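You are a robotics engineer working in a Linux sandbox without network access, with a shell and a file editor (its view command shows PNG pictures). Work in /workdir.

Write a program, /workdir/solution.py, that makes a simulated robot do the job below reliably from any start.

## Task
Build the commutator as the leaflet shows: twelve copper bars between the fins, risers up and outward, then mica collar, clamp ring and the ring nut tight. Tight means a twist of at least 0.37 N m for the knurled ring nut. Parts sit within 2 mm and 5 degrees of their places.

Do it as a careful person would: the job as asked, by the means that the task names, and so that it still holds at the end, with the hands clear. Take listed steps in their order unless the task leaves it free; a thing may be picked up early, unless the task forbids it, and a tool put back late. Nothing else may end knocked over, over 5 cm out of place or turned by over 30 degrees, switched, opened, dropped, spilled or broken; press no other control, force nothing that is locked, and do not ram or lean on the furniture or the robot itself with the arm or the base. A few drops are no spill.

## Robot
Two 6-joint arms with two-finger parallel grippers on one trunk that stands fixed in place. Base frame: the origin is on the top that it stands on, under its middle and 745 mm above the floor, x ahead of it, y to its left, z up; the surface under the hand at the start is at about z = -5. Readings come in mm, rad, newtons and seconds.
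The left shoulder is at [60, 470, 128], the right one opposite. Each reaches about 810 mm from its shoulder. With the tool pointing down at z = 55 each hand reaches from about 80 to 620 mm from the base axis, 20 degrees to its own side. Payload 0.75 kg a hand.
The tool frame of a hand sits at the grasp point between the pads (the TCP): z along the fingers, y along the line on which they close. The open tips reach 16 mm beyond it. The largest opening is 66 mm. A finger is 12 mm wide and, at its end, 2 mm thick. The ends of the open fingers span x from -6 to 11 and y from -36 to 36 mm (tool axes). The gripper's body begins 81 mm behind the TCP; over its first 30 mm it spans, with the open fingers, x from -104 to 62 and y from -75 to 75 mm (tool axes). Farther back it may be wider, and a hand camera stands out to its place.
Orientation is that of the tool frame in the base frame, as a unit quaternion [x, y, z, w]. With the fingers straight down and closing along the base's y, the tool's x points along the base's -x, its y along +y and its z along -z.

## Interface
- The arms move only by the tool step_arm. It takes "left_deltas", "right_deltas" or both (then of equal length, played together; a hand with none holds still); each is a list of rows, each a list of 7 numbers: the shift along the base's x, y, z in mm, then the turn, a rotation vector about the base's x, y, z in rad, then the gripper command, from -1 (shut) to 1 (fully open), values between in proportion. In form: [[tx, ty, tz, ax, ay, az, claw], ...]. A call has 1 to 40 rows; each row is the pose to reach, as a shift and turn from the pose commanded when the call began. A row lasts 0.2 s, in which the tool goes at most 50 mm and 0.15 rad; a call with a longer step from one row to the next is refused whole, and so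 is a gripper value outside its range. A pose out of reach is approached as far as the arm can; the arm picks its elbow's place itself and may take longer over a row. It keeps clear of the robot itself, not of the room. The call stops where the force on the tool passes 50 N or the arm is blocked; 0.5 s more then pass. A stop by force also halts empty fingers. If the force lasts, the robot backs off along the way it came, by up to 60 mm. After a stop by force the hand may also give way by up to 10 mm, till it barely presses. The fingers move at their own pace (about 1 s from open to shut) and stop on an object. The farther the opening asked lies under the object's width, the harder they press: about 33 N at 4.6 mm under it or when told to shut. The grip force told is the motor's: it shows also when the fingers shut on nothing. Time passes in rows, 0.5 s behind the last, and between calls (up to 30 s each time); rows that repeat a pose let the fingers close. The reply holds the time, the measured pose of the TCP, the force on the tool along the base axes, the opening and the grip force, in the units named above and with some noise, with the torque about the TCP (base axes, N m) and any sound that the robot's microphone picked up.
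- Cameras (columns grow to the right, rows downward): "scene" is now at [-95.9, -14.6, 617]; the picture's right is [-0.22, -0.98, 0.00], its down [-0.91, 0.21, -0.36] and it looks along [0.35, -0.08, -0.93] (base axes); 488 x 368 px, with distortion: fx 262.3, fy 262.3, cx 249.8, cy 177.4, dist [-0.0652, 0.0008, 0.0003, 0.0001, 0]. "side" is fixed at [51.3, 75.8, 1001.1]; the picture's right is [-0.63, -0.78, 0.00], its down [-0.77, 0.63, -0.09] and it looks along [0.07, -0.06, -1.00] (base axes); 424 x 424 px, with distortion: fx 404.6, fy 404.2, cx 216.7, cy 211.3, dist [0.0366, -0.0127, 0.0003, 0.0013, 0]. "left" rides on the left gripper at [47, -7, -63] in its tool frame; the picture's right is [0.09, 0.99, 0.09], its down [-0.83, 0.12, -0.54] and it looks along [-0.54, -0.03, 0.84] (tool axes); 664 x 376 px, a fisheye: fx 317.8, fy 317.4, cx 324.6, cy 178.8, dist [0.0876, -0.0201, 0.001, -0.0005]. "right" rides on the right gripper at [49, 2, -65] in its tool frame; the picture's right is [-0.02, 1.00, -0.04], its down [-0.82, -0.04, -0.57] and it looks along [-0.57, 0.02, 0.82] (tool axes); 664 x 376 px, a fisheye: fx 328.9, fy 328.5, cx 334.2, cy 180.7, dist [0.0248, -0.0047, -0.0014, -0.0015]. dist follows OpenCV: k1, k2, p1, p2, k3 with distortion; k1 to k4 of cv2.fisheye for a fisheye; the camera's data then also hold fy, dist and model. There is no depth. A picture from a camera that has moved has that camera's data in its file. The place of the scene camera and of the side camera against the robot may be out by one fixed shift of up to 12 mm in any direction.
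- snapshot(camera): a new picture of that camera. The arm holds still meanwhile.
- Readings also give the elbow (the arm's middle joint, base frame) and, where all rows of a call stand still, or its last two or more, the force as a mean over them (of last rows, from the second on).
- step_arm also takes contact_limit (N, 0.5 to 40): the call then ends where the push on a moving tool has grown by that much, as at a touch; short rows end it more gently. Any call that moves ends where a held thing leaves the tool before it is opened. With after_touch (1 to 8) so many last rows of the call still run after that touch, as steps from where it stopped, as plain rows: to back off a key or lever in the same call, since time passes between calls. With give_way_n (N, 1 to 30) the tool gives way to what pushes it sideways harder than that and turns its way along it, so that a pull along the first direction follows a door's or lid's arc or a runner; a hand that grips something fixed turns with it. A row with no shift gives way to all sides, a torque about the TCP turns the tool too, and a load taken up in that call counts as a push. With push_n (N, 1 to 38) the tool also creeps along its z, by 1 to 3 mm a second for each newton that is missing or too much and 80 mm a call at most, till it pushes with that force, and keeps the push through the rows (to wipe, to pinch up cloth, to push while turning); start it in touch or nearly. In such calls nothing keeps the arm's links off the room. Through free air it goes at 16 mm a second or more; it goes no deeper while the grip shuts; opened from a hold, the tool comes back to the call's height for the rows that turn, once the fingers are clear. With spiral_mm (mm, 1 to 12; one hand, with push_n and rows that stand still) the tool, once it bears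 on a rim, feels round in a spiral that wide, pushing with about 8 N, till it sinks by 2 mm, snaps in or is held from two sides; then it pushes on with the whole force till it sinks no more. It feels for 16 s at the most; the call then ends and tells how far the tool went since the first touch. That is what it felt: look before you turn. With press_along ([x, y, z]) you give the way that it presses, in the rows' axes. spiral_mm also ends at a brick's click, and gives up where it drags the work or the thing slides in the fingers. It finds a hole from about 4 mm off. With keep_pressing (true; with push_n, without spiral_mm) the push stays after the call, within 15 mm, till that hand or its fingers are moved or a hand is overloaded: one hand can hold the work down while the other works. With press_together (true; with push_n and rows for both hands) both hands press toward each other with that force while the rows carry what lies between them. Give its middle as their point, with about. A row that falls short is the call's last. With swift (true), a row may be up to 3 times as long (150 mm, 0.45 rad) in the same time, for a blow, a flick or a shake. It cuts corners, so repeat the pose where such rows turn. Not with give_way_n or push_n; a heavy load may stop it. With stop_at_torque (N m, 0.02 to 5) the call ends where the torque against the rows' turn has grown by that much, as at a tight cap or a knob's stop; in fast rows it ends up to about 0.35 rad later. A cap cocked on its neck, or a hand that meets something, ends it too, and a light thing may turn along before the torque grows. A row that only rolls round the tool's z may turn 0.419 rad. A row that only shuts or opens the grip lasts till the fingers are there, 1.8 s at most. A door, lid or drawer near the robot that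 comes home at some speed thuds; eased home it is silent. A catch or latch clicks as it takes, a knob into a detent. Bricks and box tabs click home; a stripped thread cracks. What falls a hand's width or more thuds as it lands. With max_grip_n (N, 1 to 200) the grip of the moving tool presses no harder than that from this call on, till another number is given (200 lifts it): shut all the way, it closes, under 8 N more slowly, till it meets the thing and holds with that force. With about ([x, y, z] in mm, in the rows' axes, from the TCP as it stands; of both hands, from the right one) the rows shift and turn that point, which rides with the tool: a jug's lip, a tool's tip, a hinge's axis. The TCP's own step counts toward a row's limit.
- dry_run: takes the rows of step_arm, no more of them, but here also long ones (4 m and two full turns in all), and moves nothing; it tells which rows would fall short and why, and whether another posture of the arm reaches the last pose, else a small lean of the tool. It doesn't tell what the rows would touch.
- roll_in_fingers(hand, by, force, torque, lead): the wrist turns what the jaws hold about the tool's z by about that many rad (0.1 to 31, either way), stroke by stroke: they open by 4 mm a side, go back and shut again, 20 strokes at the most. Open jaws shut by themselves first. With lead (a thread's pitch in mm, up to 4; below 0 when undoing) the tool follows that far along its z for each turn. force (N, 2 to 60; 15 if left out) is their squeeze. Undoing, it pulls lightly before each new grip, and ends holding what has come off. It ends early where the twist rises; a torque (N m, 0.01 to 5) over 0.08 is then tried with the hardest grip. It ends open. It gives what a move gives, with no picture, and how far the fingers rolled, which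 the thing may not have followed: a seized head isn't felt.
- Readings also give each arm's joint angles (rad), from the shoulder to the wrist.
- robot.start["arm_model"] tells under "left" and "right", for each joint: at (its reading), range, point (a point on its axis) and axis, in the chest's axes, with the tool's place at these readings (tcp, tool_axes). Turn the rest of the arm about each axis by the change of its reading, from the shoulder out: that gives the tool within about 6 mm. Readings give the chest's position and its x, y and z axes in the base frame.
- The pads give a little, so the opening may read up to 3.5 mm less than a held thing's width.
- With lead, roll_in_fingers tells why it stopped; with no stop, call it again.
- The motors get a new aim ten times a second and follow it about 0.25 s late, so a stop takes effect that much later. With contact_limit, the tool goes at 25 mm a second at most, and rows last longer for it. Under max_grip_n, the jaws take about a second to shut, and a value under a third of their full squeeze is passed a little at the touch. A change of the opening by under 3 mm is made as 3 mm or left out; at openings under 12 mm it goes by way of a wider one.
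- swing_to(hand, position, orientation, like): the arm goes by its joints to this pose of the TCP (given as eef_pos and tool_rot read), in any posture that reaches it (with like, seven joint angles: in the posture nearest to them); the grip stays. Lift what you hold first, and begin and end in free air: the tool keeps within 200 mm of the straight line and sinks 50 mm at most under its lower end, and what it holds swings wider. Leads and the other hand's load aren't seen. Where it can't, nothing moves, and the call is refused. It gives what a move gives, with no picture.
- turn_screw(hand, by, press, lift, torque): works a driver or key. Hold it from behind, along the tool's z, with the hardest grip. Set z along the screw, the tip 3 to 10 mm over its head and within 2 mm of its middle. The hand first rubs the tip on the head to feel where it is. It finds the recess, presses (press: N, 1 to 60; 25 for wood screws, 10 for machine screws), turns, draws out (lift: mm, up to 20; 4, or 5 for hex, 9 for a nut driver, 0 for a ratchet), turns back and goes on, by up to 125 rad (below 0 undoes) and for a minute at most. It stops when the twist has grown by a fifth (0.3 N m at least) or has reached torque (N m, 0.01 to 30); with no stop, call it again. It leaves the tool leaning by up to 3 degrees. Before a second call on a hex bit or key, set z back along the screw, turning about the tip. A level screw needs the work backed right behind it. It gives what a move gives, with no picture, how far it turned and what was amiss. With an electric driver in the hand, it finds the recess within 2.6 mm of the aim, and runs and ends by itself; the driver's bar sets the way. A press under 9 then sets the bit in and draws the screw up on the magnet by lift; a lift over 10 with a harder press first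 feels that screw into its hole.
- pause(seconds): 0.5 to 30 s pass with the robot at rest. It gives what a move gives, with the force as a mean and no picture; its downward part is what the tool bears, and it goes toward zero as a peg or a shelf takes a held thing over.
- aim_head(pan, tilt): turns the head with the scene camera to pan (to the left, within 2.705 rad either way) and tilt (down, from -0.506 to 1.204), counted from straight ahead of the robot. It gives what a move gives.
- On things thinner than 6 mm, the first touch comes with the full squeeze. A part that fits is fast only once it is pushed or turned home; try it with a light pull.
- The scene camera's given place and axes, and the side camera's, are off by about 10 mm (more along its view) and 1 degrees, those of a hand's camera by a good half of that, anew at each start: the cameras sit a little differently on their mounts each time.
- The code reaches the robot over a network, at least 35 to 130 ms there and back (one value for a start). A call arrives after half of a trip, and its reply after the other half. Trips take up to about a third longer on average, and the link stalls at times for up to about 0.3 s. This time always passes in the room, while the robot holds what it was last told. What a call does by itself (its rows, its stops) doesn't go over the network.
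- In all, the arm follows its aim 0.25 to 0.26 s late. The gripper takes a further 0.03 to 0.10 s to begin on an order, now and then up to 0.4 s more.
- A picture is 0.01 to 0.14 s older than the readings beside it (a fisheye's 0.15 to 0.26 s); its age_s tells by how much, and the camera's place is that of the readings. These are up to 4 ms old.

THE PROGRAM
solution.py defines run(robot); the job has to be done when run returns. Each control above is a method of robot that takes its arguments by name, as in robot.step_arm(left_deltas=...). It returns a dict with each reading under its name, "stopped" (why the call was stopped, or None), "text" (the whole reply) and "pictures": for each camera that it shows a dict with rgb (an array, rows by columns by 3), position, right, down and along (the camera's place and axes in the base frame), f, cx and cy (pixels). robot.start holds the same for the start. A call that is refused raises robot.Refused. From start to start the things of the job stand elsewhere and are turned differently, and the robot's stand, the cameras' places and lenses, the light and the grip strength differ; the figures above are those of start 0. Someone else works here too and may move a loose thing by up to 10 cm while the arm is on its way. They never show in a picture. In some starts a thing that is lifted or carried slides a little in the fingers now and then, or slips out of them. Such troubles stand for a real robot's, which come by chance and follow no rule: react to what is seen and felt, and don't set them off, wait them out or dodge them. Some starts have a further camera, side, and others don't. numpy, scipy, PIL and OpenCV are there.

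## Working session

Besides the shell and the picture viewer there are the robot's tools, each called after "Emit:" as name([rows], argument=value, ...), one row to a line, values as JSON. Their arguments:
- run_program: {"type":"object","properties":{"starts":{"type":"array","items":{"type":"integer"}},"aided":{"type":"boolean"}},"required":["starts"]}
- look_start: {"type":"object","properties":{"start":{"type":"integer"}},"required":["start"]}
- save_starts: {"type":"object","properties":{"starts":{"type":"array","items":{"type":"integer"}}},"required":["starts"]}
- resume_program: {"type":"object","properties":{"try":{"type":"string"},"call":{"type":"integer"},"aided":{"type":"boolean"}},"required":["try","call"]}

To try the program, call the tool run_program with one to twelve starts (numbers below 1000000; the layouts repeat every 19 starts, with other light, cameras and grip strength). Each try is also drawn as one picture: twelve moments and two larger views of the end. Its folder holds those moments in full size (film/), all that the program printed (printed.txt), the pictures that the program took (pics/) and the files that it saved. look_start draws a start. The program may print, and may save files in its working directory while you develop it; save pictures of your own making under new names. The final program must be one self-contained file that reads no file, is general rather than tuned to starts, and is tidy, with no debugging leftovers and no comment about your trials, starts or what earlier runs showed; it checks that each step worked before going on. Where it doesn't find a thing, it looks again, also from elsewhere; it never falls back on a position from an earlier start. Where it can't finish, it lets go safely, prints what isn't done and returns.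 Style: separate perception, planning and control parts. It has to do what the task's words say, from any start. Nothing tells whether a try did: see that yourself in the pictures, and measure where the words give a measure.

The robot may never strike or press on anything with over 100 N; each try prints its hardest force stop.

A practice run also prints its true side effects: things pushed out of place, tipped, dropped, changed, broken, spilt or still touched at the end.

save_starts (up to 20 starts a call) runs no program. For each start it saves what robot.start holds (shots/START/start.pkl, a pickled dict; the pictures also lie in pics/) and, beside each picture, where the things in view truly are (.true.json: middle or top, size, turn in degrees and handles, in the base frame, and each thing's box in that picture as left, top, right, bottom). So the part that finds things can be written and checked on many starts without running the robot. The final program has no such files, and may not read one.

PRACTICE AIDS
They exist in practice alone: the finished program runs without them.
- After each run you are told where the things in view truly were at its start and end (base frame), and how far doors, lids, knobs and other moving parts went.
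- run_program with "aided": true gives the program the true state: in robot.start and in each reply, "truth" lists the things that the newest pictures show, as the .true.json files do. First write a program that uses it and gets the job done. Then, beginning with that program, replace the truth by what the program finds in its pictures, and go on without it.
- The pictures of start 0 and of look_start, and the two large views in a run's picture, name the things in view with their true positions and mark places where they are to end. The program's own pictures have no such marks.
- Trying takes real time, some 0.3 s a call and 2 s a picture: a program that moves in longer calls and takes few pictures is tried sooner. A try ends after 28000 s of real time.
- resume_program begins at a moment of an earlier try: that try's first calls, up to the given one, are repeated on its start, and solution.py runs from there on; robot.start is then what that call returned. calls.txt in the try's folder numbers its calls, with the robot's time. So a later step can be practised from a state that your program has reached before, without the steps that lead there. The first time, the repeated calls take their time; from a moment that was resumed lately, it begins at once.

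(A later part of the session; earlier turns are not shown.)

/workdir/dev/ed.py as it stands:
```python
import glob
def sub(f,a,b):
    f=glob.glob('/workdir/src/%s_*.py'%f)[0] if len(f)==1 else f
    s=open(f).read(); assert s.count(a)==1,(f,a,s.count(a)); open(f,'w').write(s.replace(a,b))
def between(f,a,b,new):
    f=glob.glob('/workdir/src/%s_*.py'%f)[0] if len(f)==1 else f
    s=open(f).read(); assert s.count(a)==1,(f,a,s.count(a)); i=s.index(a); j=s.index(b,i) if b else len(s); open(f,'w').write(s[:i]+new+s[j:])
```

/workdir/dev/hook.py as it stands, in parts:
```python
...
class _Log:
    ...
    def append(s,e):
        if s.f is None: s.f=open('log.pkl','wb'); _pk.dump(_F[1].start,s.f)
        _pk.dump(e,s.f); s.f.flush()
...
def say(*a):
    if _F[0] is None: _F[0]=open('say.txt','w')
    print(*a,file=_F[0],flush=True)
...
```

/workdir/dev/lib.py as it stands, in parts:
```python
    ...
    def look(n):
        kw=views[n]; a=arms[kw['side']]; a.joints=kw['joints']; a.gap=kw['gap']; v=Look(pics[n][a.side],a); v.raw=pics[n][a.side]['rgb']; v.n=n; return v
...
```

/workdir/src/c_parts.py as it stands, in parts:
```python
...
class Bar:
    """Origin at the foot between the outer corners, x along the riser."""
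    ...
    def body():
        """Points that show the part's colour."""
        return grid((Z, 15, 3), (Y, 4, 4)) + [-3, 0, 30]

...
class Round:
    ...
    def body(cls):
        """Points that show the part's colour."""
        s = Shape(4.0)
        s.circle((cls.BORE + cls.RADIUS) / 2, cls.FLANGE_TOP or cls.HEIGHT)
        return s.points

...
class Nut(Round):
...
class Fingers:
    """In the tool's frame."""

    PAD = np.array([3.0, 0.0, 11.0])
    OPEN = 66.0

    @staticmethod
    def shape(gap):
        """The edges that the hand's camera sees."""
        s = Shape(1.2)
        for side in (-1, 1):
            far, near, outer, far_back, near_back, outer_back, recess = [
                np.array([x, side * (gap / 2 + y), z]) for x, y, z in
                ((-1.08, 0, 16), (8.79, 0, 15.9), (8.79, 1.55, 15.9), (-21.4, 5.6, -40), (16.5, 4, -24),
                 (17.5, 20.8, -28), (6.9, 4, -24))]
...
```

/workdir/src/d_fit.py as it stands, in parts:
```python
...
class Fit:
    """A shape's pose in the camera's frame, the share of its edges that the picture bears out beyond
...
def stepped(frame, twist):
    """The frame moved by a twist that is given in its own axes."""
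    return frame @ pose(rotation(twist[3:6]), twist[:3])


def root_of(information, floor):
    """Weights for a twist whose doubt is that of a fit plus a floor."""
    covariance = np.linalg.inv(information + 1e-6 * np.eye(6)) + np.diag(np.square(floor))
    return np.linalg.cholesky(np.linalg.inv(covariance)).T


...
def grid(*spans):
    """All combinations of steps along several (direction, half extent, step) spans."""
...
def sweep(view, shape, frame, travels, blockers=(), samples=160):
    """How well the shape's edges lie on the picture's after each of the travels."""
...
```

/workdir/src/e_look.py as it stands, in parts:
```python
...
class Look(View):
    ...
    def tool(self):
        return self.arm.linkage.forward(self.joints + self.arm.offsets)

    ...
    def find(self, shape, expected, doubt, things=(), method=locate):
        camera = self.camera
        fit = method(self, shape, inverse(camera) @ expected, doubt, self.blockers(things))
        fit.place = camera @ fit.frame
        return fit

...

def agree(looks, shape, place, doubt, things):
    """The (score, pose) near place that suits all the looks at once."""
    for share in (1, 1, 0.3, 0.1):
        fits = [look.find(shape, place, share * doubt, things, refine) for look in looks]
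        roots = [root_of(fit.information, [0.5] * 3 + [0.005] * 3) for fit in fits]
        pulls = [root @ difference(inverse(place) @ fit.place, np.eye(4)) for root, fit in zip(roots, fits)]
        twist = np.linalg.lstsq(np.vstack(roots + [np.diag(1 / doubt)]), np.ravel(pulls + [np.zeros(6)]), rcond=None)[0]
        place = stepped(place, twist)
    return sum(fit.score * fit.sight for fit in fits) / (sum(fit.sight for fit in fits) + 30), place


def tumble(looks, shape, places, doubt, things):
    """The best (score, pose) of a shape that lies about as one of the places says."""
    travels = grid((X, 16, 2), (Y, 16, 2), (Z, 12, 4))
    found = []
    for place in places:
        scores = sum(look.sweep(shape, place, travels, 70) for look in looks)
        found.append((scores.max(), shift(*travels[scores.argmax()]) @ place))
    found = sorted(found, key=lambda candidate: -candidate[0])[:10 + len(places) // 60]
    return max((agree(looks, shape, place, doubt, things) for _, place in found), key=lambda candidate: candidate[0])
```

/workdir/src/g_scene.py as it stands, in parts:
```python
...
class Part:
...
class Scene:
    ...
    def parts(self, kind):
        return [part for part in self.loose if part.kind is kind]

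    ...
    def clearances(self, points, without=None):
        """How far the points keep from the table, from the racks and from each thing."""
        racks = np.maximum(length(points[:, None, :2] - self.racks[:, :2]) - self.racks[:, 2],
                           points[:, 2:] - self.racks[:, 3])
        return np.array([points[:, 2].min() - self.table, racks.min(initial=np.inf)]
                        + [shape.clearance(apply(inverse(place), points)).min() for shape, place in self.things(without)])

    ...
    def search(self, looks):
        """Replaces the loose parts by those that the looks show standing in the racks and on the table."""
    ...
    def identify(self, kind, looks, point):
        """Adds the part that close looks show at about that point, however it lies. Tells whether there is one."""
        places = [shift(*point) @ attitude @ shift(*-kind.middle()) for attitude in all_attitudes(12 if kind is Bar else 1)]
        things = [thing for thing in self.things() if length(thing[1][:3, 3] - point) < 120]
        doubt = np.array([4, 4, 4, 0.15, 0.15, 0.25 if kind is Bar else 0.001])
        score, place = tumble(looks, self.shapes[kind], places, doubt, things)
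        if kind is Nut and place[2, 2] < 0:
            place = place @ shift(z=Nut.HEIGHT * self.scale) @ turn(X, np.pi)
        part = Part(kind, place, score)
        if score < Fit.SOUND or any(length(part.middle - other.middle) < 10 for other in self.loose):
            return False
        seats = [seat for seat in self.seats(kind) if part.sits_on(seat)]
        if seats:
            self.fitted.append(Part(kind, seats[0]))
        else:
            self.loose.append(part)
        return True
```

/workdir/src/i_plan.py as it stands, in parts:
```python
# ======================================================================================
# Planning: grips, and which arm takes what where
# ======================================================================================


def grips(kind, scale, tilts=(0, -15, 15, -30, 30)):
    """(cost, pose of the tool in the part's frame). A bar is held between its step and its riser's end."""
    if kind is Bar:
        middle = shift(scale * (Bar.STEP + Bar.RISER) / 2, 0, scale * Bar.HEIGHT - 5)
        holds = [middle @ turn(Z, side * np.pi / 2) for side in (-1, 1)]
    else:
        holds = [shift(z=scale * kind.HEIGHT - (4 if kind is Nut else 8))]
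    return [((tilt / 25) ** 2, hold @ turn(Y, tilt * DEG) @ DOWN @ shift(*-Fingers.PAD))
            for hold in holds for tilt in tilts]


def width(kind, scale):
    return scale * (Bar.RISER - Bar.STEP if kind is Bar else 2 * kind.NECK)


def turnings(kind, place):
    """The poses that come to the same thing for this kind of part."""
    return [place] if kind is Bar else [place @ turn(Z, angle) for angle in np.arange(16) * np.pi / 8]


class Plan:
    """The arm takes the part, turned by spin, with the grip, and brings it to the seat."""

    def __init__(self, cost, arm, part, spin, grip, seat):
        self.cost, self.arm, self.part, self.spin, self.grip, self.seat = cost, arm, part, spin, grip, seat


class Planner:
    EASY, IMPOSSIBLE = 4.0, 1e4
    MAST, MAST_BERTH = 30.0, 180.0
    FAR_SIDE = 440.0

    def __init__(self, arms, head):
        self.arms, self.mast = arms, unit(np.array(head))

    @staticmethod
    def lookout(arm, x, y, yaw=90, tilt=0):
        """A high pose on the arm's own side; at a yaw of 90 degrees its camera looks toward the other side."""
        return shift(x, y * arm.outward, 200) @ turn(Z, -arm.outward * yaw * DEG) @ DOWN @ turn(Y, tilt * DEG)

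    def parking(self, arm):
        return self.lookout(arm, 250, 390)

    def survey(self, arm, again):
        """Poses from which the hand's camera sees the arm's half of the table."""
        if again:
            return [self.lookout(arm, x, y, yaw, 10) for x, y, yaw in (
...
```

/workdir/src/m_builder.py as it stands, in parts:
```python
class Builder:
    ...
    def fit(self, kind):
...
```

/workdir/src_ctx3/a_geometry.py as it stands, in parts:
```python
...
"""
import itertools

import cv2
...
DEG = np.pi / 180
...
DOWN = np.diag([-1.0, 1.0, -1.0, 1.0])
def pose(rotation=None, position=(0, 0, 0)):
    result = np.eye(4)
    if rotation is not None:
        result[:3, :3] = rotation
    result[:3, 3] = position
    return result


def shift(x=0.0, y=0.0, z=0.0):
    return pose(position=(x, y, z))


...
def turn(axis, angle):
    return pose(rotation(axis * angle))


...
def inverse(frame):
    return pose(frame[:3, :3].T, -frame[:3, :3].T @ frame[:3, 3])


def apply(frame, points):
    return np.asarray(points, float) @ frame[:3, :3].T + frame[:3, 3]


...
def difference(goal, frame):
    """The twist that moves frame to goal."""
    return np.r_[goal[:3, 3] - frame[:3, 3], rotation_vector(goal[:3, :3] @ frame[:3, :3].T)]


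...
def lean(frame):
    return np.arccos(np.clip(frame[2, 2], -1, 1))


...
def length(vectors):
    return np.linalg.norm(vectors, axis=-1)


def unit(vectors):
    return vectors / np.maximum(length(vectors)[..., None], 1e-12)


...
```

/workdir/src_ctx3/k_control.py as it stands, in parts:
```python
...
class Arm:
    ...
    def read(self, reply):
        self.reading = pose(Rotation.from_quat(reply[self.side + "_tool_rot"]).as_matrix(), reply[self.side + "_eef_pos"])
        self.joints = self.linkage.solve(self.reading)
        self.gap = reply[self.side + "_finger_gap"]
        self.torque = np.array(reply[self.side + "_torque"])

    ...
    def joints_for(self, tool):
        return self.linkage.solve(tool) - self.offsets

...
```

```bash
cd /workdir && python - <<'E'
exec(open('dev/ed.py').read())
between('e','def agree(',None,'''def agree(looks, shape, place, doubt, things):
    """The fit near place that suits all the looks at once, in the base frame."""
    for share in (1, 1, 0.3, 0.1):
        fits = [look.find(shape, place, share * doubt, things, refine) for look in looks]
        roots = [root_of(fit.information, [0.5] * 3 + [0.005] * 3) for fit in fits]
        pulls = [root @ difference(inverse(place) @ fit.place, np.eye(4)) for root, fit in zip(roots, fits)]
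        twist = np.linalg.lstsq(np.vstack(roots + [np.diag(1 / doubt)]), np.ravel(pulls + [np.zeros(6)]), rcond=None)[0]
        place = stepped(place, twist)
    sight = sum(fit.sight for fit in fits) + 30
    return Fit(place, sum(fit.score * fit.sight for fit in fits) / sight, sight)


def tumble(looks, shape, places, doubt, things):
    """The best fit of a shape that lies about as one of the places says."""
    travels = grid((X, 16, 2), (Y, 16, 2), (Z, 12, 4))
    found = []
    for place in places:
        scores = sum(look.sweep(shape, place, travels, 70) for look in looks)
        found.append((scores.max(), shift(*travels[scores.argmax()]) @ place))
    found = sorted(found, key=lambda candidate: -candidate[0])[:12 + len(places) // 60]
    return max((agree(looks, shape, place, doubt, things) for _, place in found), key=lambda fit: fit.score * fit.sight)


''')
sub('g','''        score, place = tumble(looks, self.shapes[kind], places, doubt, things)
        if kind is Nut and place[2, 2] < 0:
            place = place @ shift(z=Nut.HEIGHT * self.scale) @ turn(X, np.pi)
        part = Part(kind, place, score)
        if score <''','''        fit = tumble(looks, self.shapes[kind], places, doubt, things)
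        part = Part(kind, fit.frame, fit.score)
        if kind is Nut and lean(part.place) > np.pi / 2:
            part.place = part.place @ shift(z=Nut.HEIGHT * self.scale) @ turn(X, np.pi)
        if part.score <''')
sub('c','''    @staticmethod
    def bulk(gap):
        """Points on the outside of the fingers, the camera and the gripper's body."""
        fingers = [np.linspace([x0, side * (gap / 2 + 2), 16], [x1, side * min(gap / 2 + 48, 75), -81], 12)''','''    @staticmethod
    def bulk(gap):
        """Points on the outside of the fingers, the camera and the gripper's body."""
        fingers = [np.linspace([x0, side * (gap / 2 + 2), 16], [x1, side * min(gap / 2 + 48, 75), -81], 18)''')
open('src/i_plan.py','w').write('''# ======================================================================================
# Planning: grips, and which arm takes what where
# ======================================================================================


def width(kind, scale):
    """Across the usual grip. A bar is held between its step and its riser's end."""
    return scale * (Bar.RISER - Bar.STEP if kind is Bar else 2 * kind.NECK)


def pinch(x, z, facing, tilt):
    """The tool in a part's frame, with the pads at (x, 0, z). At a facing of 0 degrees they close along y."""
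    return shift(x, 0, z) @ turn(Z, facing * DEG) @ turn(Y, tilt * DEG) @ DOWN @ shift(*-Fingers.PAD)


def grips(kind, scale, tilt):
    """The grips in which a part can be fitted."""
    if kind is Bar:
        return [pinch(scale * (Bar.STEP + Bar.RISER) / 2, scale * Bar.HEIGHT - 5, facing, tilt) for facing in (-90, 90)]
    return [pinch(0, scale * kind.HEIGHT - (4 if kind is Nut else 8), 0, tilt)]


def holds(kind, scale):
    """(width, grip) for all the ways to pick up a part that has fallen over."""
    found = [(width(kind, scale), grip) for tilt in range(-45, 46, 15) for grip in grips(kind, scale, tilt)]
    if kind is not Bar:
        wall, middle = scale * (kind.RADIUS - kind.BORE), scale * (kind.RADIUS + kind.BORE) / 2
        return found + [(wall, pinch(middle, 4, facing, 180)) for facing in (-90, 90)]
    across, deep = 2 * scale * Bar.HALF_WIDTH, 1 - scale * Bar.INNER
    for facing, side in itertools.product((0, 180), (-1, 1)):
        found += [(across, pinch(-1, scale * Bar.HEIGHT - 7, facing, side * tilt)) for tilt in (20, 45)]
        for z, tilt in itertools.product((12, 22), (105, 130, 160)):
            found += [(across, pinch(-2, z, facing, side * tilt)),
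                      (deep, pinch(1 - deep / 2, z, facing + 90, side * tilt) @ shift(z=-2))]
    return found


def spins(kind):
    """The turns that make no difference to this kind of part."""
    return [turn(Z, angle) for angle in np.arange(1 if kind is Bar else 16) * np.pi / 8]


def slant(tool):
    """How far the tool is from pointing down."""
    return lean(tool @ DOWN)


class Plan:
    """The arm takes the part, turned by spin, with the grip, and brings it to the seat if there is one."""

    def __init__(self, arm, part, spin, grip, wide, spare=16.0):
        self.arm, self.part, self.spin, self.grip = arm, part, spin, grip
        self.width, self.opening = wide, min(wide + spare, Fingers.OPEN)
        self.seat, self.cost = None, 0.0

    @property
    def pick(self):
        return self.part.place @ self.spin @ self.grip

    @property
    def from_above(self):
        """Whether the part can be stood upright in this grip."""
        return slant(self.grip) < 70 * DEG


def cheapest(plans):
    return min(plans, key=lambda plan: plan.cost)


class Planner:
    EASY, AWKWARD, IMPOSSIBLE = 4.0, 14.0, 1e4
    MAST, MAST_BERTH = 30.0, 180.0
    FAR_SIDE = 440.0

    def __init__(self, arms, head):
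        self.arms, self.mast = arms, unit(np.array(head))

    def nearest(self, point):
        return min(self.arms, key=lambda arm: length(point - arm.linkage.shoulder))

    def strain(self, arm, tool, opening, scene=None, without=None):
        """How awkward a pose is: near the arm's limits, or close to the things round it."""
        joints = arm.joints_for(tool)
        slack = min(arm.linkage.slack(tool), arm.linkage.slack(shift(z=70) @ tool))
        spare = np.minimum(joints - arm.linkage.limits[:, 0], arm.linkage.limits[:, 1] - joints).min()
        if slack < 6 or spare < 0.15:
            return self.IMPOSSIBLE
        hand = apply(tool, Fingers.bulk(opening))
        gaps = scene.clearances(hand, without) if scene else np.zeros(0)
        if gaps.min(initial=0) < -10:
            return self.IMPOSSIBLE
        from_mast = length(np.cross(hand, self.mast)).min() - self.MAST
        margins = np.r_[slack / 30, spare / 0.4, from_mast / 25, gaps / 6]
        return (5 * (np.minimum(margins - 1, 0) ** 2).sum() + (max(hand[:, 0].max() - self.FAR_SIDE, 0) / 100) ** 2
                + 0.02 * joints[5] ** 2)

    # ------------------------------------------------------------------------------ where to look from

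    @staticmethod
    def lookout(arm, x, y, yaw=90, tilt=0):
        """A high pose on the arm's own side; at a yaw of 90 degrees its camera looks toward the other side."""
        return shift(x, y * arm.outward, 200) @ turn(Z, -arm.outward * yaw * DEG) @ DOWN @ turn(Y, tilt * DEG)

    def parking(self, arm):
        return self.lookout(arm, 250, 390)

    def survey(self, arm, again):
        """Poses from which the hand's camera sees the arm's half of the table."""
        if again:
            return [self.lookout(arm, x, y, yaw, 10) for x, y, yaw in (
                (330, 380, 0), (300, 240, 20), (300, 90, 40), (220, 30, 130), (330, 130, 180), (180, 180, 30),
                (200, 240, 170), (340, 340, 150), (260, 330, -70))]
        return [self.lookout(arm, x, y, 90, 15 if y > 300 else 0) for x, y in (
            (200, 370), (160, 250), (170, 130), (200, 10), (330, 10), (330, 130), (340, 250), (360, 370))]

    @staticmethod
    def facing(arm, point):
        """A level frame at the point whose x leads away from the arm's shoulder."""
        way = point - arm.linkage.shoulder
        return shift(*point) @ turn(Z, np.arctan2(way[1], way[0]))

    def hub_views(self, arm, hub):
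        over = self.facing(arm, hub[:3, 3] + 120 * Z) @ turn(Y, -18 * DEG)
        return [over @ turn(X, side * DEG) @ turn(Z, roll * DEG) @ shift(-15) @ DOWN
                for roll, side in ((0, 0), (-100, 15), (100, -15))]

    def close_views(self, arm, point, scene):
        """Up to four poses from which the hand's camera sees a point from different sides."""
        aim, views = apply(arm.mount, [0, -30, 200]), []
        for roll in (-135, -45, 45, 135):
            options = [self.facing(arm, point + height * Z) @ turn(Z, (roll + more) * DEG) @ DOWN @ shift(*-aim)
                       for height in (0, 30) for more in (0, -25, 25)]
            views += [view for view in options if self.strain(arm, view, Fingers.OPEN, scene) < self.EASY][:1]
        return views

    # ------------------------------------------------------------------------------ what to do next

    def priced(self, plan, scene, extra):
        plan.cost = extra + self.strain(plan.arm, plan.pick, plan.opening, scene, plan.part)
        return plan

    def choose(self, scene, kind, busy):
        """The next plan for a kind of part. One that has fallen goes first, unless the others are in its way."""
        rescues = [self.rescue(scene, part) for part in scene.parts(kind) if part.fallen]
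        standing = [part for part in scene.parts(kind) if not part.fallen]
        if rescues and (cheapest(rescues).cost < self.AWKWARD or not standing):
            return cheapest(rescues)
        return min(self.pairing(scene, kind, standing), key=lambda plan: plan.cost + 20 * (plan.arm is not busy))

    def pairing(self, scene, kind, parts):
        """A plan for each of the parts, such that all of them together are as easy as can be."""
        seats, wide, options = scene.seats(kind), width(kind, scene.scale), {}
        ways = [((tilt / 25) ** 2, grip) for tilt in (0, -15, 15, -30, 30) for grip in grips(kind, scene.scale, tilt)]
        for arm, (cost, grip) in itertools.product(self.arms, ways):
            picks = [cheapest(self.priced(Plan(arm, part, spin, grip, wide), scene, cost) for spin in spins(kind))
                     for part in parts]
            puts = [min(((self.strain(arm, seat @ spin @ grip, picks[0].opening), seat @ spin) for spin in spins(kind)),
                        key=lambda put: put[0]) for seat in seats]
            for (i, pick), (j, (strain, seat)) in itertools.product(enumerate(picks), enumerate(puts)):
                plan, start = copy.copy(pick), pick.part.middle
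                plan.seat = seat
                plan.cost += strain + (length(seat[:3, 3] - start) + length(start - arm.linkage.shoulder)) / 100
                options[i, j] = cheapest([plan, options.get((i, j), plan)])
        costs = [[options[i, j].cost for j in range(len(seats))] for i in range(len(parts))]
        return [options[pair] for pair in zip(*linear_sum_assignment(costs))]

    def rescue(self, scene, part):
        """The easiest way to pick up a part that has fallen over."""
        plans = []
        for arm, (wide, grip), spin, spare in itertools.product(self.arms, holds(part.kind, scene.scale),
                                                                spins(part.kind), (15, 8)):
            plan = Plan(arm, part, spin, grip, wide, spare)
            plan.cost = self.IMPOSSIBLE
            if slant(plan.pick) < 55 * DEG:
                far = length(part.middle - arm.linkage.shoulder)
                self.priced(plan, scene, (slant(plan.pick) / (22 * DEG)) ** 2 + (15 - spare) / 4 + far / 400)
            if plan.cost < self.IMPOSSIBLE and not plan.from_above:
                plan.cost += self.handover(scene, plan).cost
            plans.append(plan)
        return cheapest(plans)

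    def handover(self, scene, plan):
        """The other arm's plan to take over the part in the air, where both hands lean toward each other alike."""
        kind, taker = plan.part.kind, next(arm for arm in self.arms if arm is not plan.arm)
        options = []
        for grip in grips(kind, scene.scale, 0):
            across = unit(plan.grip[:3, 2] - grip[:3, 2])
            down = grip[:3, 2] if kind is Bar else -grip[:3, 0]
            attitude = Rotation.align_vectors([taker.outward * Y, -Z], [across, down], [100, 1])[0].as_matrix()
            part = Part(kind, pose(attitude, [280, 0, scene.table + 250]) @ shift(*-kind.middle()))
            options.append(self.priced(Plan(taker, part, np.eye(4), grip, width(kind, scene.scale)), None,
                                       self.strain(plan.arm, part.place @ plan.grip, plan.opening)))
        return cheapest(options)

    def clearing(self, scene, plan):
        """Where to set a held part down: on free table near the hub, and upright if its grip allows it."""
        attitude = np.eye(4) if plan.from_above else pose((plan.part.place @ plan.spin)[:3, :3])
        resting = shift(z=-apply(attitude, scene.shapes[plan.part.kind].points)[:, 2].min()) @ attitude
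        spots, obstacles = grid((X, 160, 20), (Y, 360, 20)) + [280, 0, scene.table], scene.obstacles()
        room = (length(spots[:, None, :2] - obstacles[:, :2]) - obstacles[:, 2]).min(1)
        costs = (np.minimum(room - 55, 0) / 6) ** 2 + length(spots - scene.hub[:3, 3]) / 100
        for arm in (plan.arm, self.nearest(scene.hub[:3, 3])):
            costs += [(min(arm.linkage.slack(shift(*spot + 130 * Z) @ DOWN) - 35, 0) / 5) ** 2 for spot in spots]
        options = [(costs[k], shift(*spots[k]) @ turn(Z, yaw * DEG) @ resting)
                   for k in costs.argsort()[:20] for yaw in range(0, 360, 30)]
        return min(options, key=lambda option: option[0] + self.strain(plan.arm, option[1] @ plan.grip, plan.opening, scene))[1]

    def route(self, start, goal, obstacles, hang, radius):
        """Waypoints up, across and down. hang and radius: the room that the hand's load needs under the tool."""
        ends = np.array([start[:2, 3], goal[:2, 3]])
        wide = ends * np.maximum(self.MAST_BERTH / length(ends), 1)[:, None]
        corners = [ends[0], *wide, ends[1]]
        track = np.vstack([np.linspace(a, b, 30) for a, b in zip(corners, corners[1:])])
        aside = (length(track[:, None] - obstacles[:, :2]) - obstacles[:, 2]).min(0)
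        tilt = max(slant(start), slant(goal))
        droop = Fingers.BODY_RADIUS * np.sin(tilt) - Fingers.BODY_BACK * np.cos(tilt)
        clear = max(obstacles[aside < radius, 3].max(initial=0) + hang,
                    obstacles[aside < 1.5 * Fingers.BODY_RADIUS, 3].max(initial=0) + droop + 10)
        points = [pose(frame[:3, :3], [*corner, max(clear, frame[2, 3])])
                  for frame, corner in zip((start, start, goal, goal), corners)]
        points = [start, *points, goal]
        return [b for a, b in zip(points, points[1:]) if length(difference(a, b)) > 0.01] or [goal]


''')
sub('a',"import itertools\n","import copy\nimport itertools\n")
sub('c',"    OPEN = 66.0\n","    OPEN = 66.0\n    BODY_RADIUS, BODY_BACK = 128.0, 81.0\n")
E
tail -n +16 tmp/r.txt; python - <<'E'
exec(open('/workdir/dev/lib.py').read())
import re
L=[];H=[]
for f in sorted(glob.glob('/workdir/runs/01[456]*/say.txt')):
    t=open(f).read().split('\n'); k=0; on=False
    for i,l in enumerate(t):
        if ' TAKE' in l: on=True;k=0
        if on and ' find ' in l:
            k+=1
            if k==2:
                on=False; m=re.search(r'left \[(.*?)\]',t[i+1])
                if m: L.append([float(x) for x in m.group(1).split()])
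L=np.array(L); print(len(L),np.percentile(L[:,2],[0,1,50,99,100]),np.percentile(length(L[:,:3]),[50,90,99,100]))
E
```

```text
017_start9 mica collar 267 [11, 229, 266, 243, 352, 350, 248, 276, 300, 268, 433] 2 [(0.6, [-0.0, -0.0, -0.0], 0)] t 5 3
017_start9 clamp ring 277 [11, 110, 142, 176, 268, 224, 350, 217, 265, 284, 327, 350] 2 [(0.51, [-0.0, -0.0, 0.0], 179)] t 19 5
219 [-1.7   -1.382  0.     1.664  2.4  ] [1.    1.768 2.744 3.087]
```

```bash
cd /workdir; pgrep -af f3.py; tail -n +18 tmp/r.txt | cut -c1-250; wc -l src/*.py; python -c "
exec(open('/workdir/dev/lib.py').read()); print('ok', hasattr(Planner,'rescue'), hasattr(Scene,'identify'))"
```

```text
017_start9 ring nut 309 [8, 112, 221, 233, 231, 142, 183, 151, 254, 104, 130, 217] 2 [(0.44, [-0.0, 0.0, -0.0], 3)] t 16 4
017_start13 mica collar 229 [2, 172, 150, 168, 287, 357, 375, 432, 332, 327] 2 [(0.57, [0.0, 0.0, 0.0], 1)] t 5 3
017_start13 clamp ring 262 [3, 175, 171, 255, 162, 164, 354, 294, 327, 358, 523] 2 [(0.52, [-0.0, 0.0, -0.0], 0)] t 18 5
017_start13 ring nut 272 [3, 372, 111, 463, 139, 219, 329, 509, 459, 489, 553] 2 [(0.46, [-1.0, -0.0, 1.0], 1)] t 14 4
017_start4 mica collar 286 [10, 203, 186, 181, 21, 149, 160, 286, 188, 110, 319, 253, 167] 2 [(0.62, [-0.0, 0.0, 0.0], 0)] t 6 4
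017_start4 ring nut 296 [10, 268, 297, 189, 324, 126, 152, 401, 158, 368, 413, 459, 402, 434] 2 [(0.48, [-0.0, -0.0, 1.0], 2)] t 15 4
   93 src/a_geometry.py
  106 src/b_shapes.py
  202 src/c_parts.py
  208 src/d_fit.py
  124 src/e_look.py
   74 src/f_calibration.py
  171 src/g_scene.py
   76 src/h_arm_model.py
  224 src/i_plan.py
  143 src/k_control.py
  256 src/m_builder.py
 1677 total
ok True True
```

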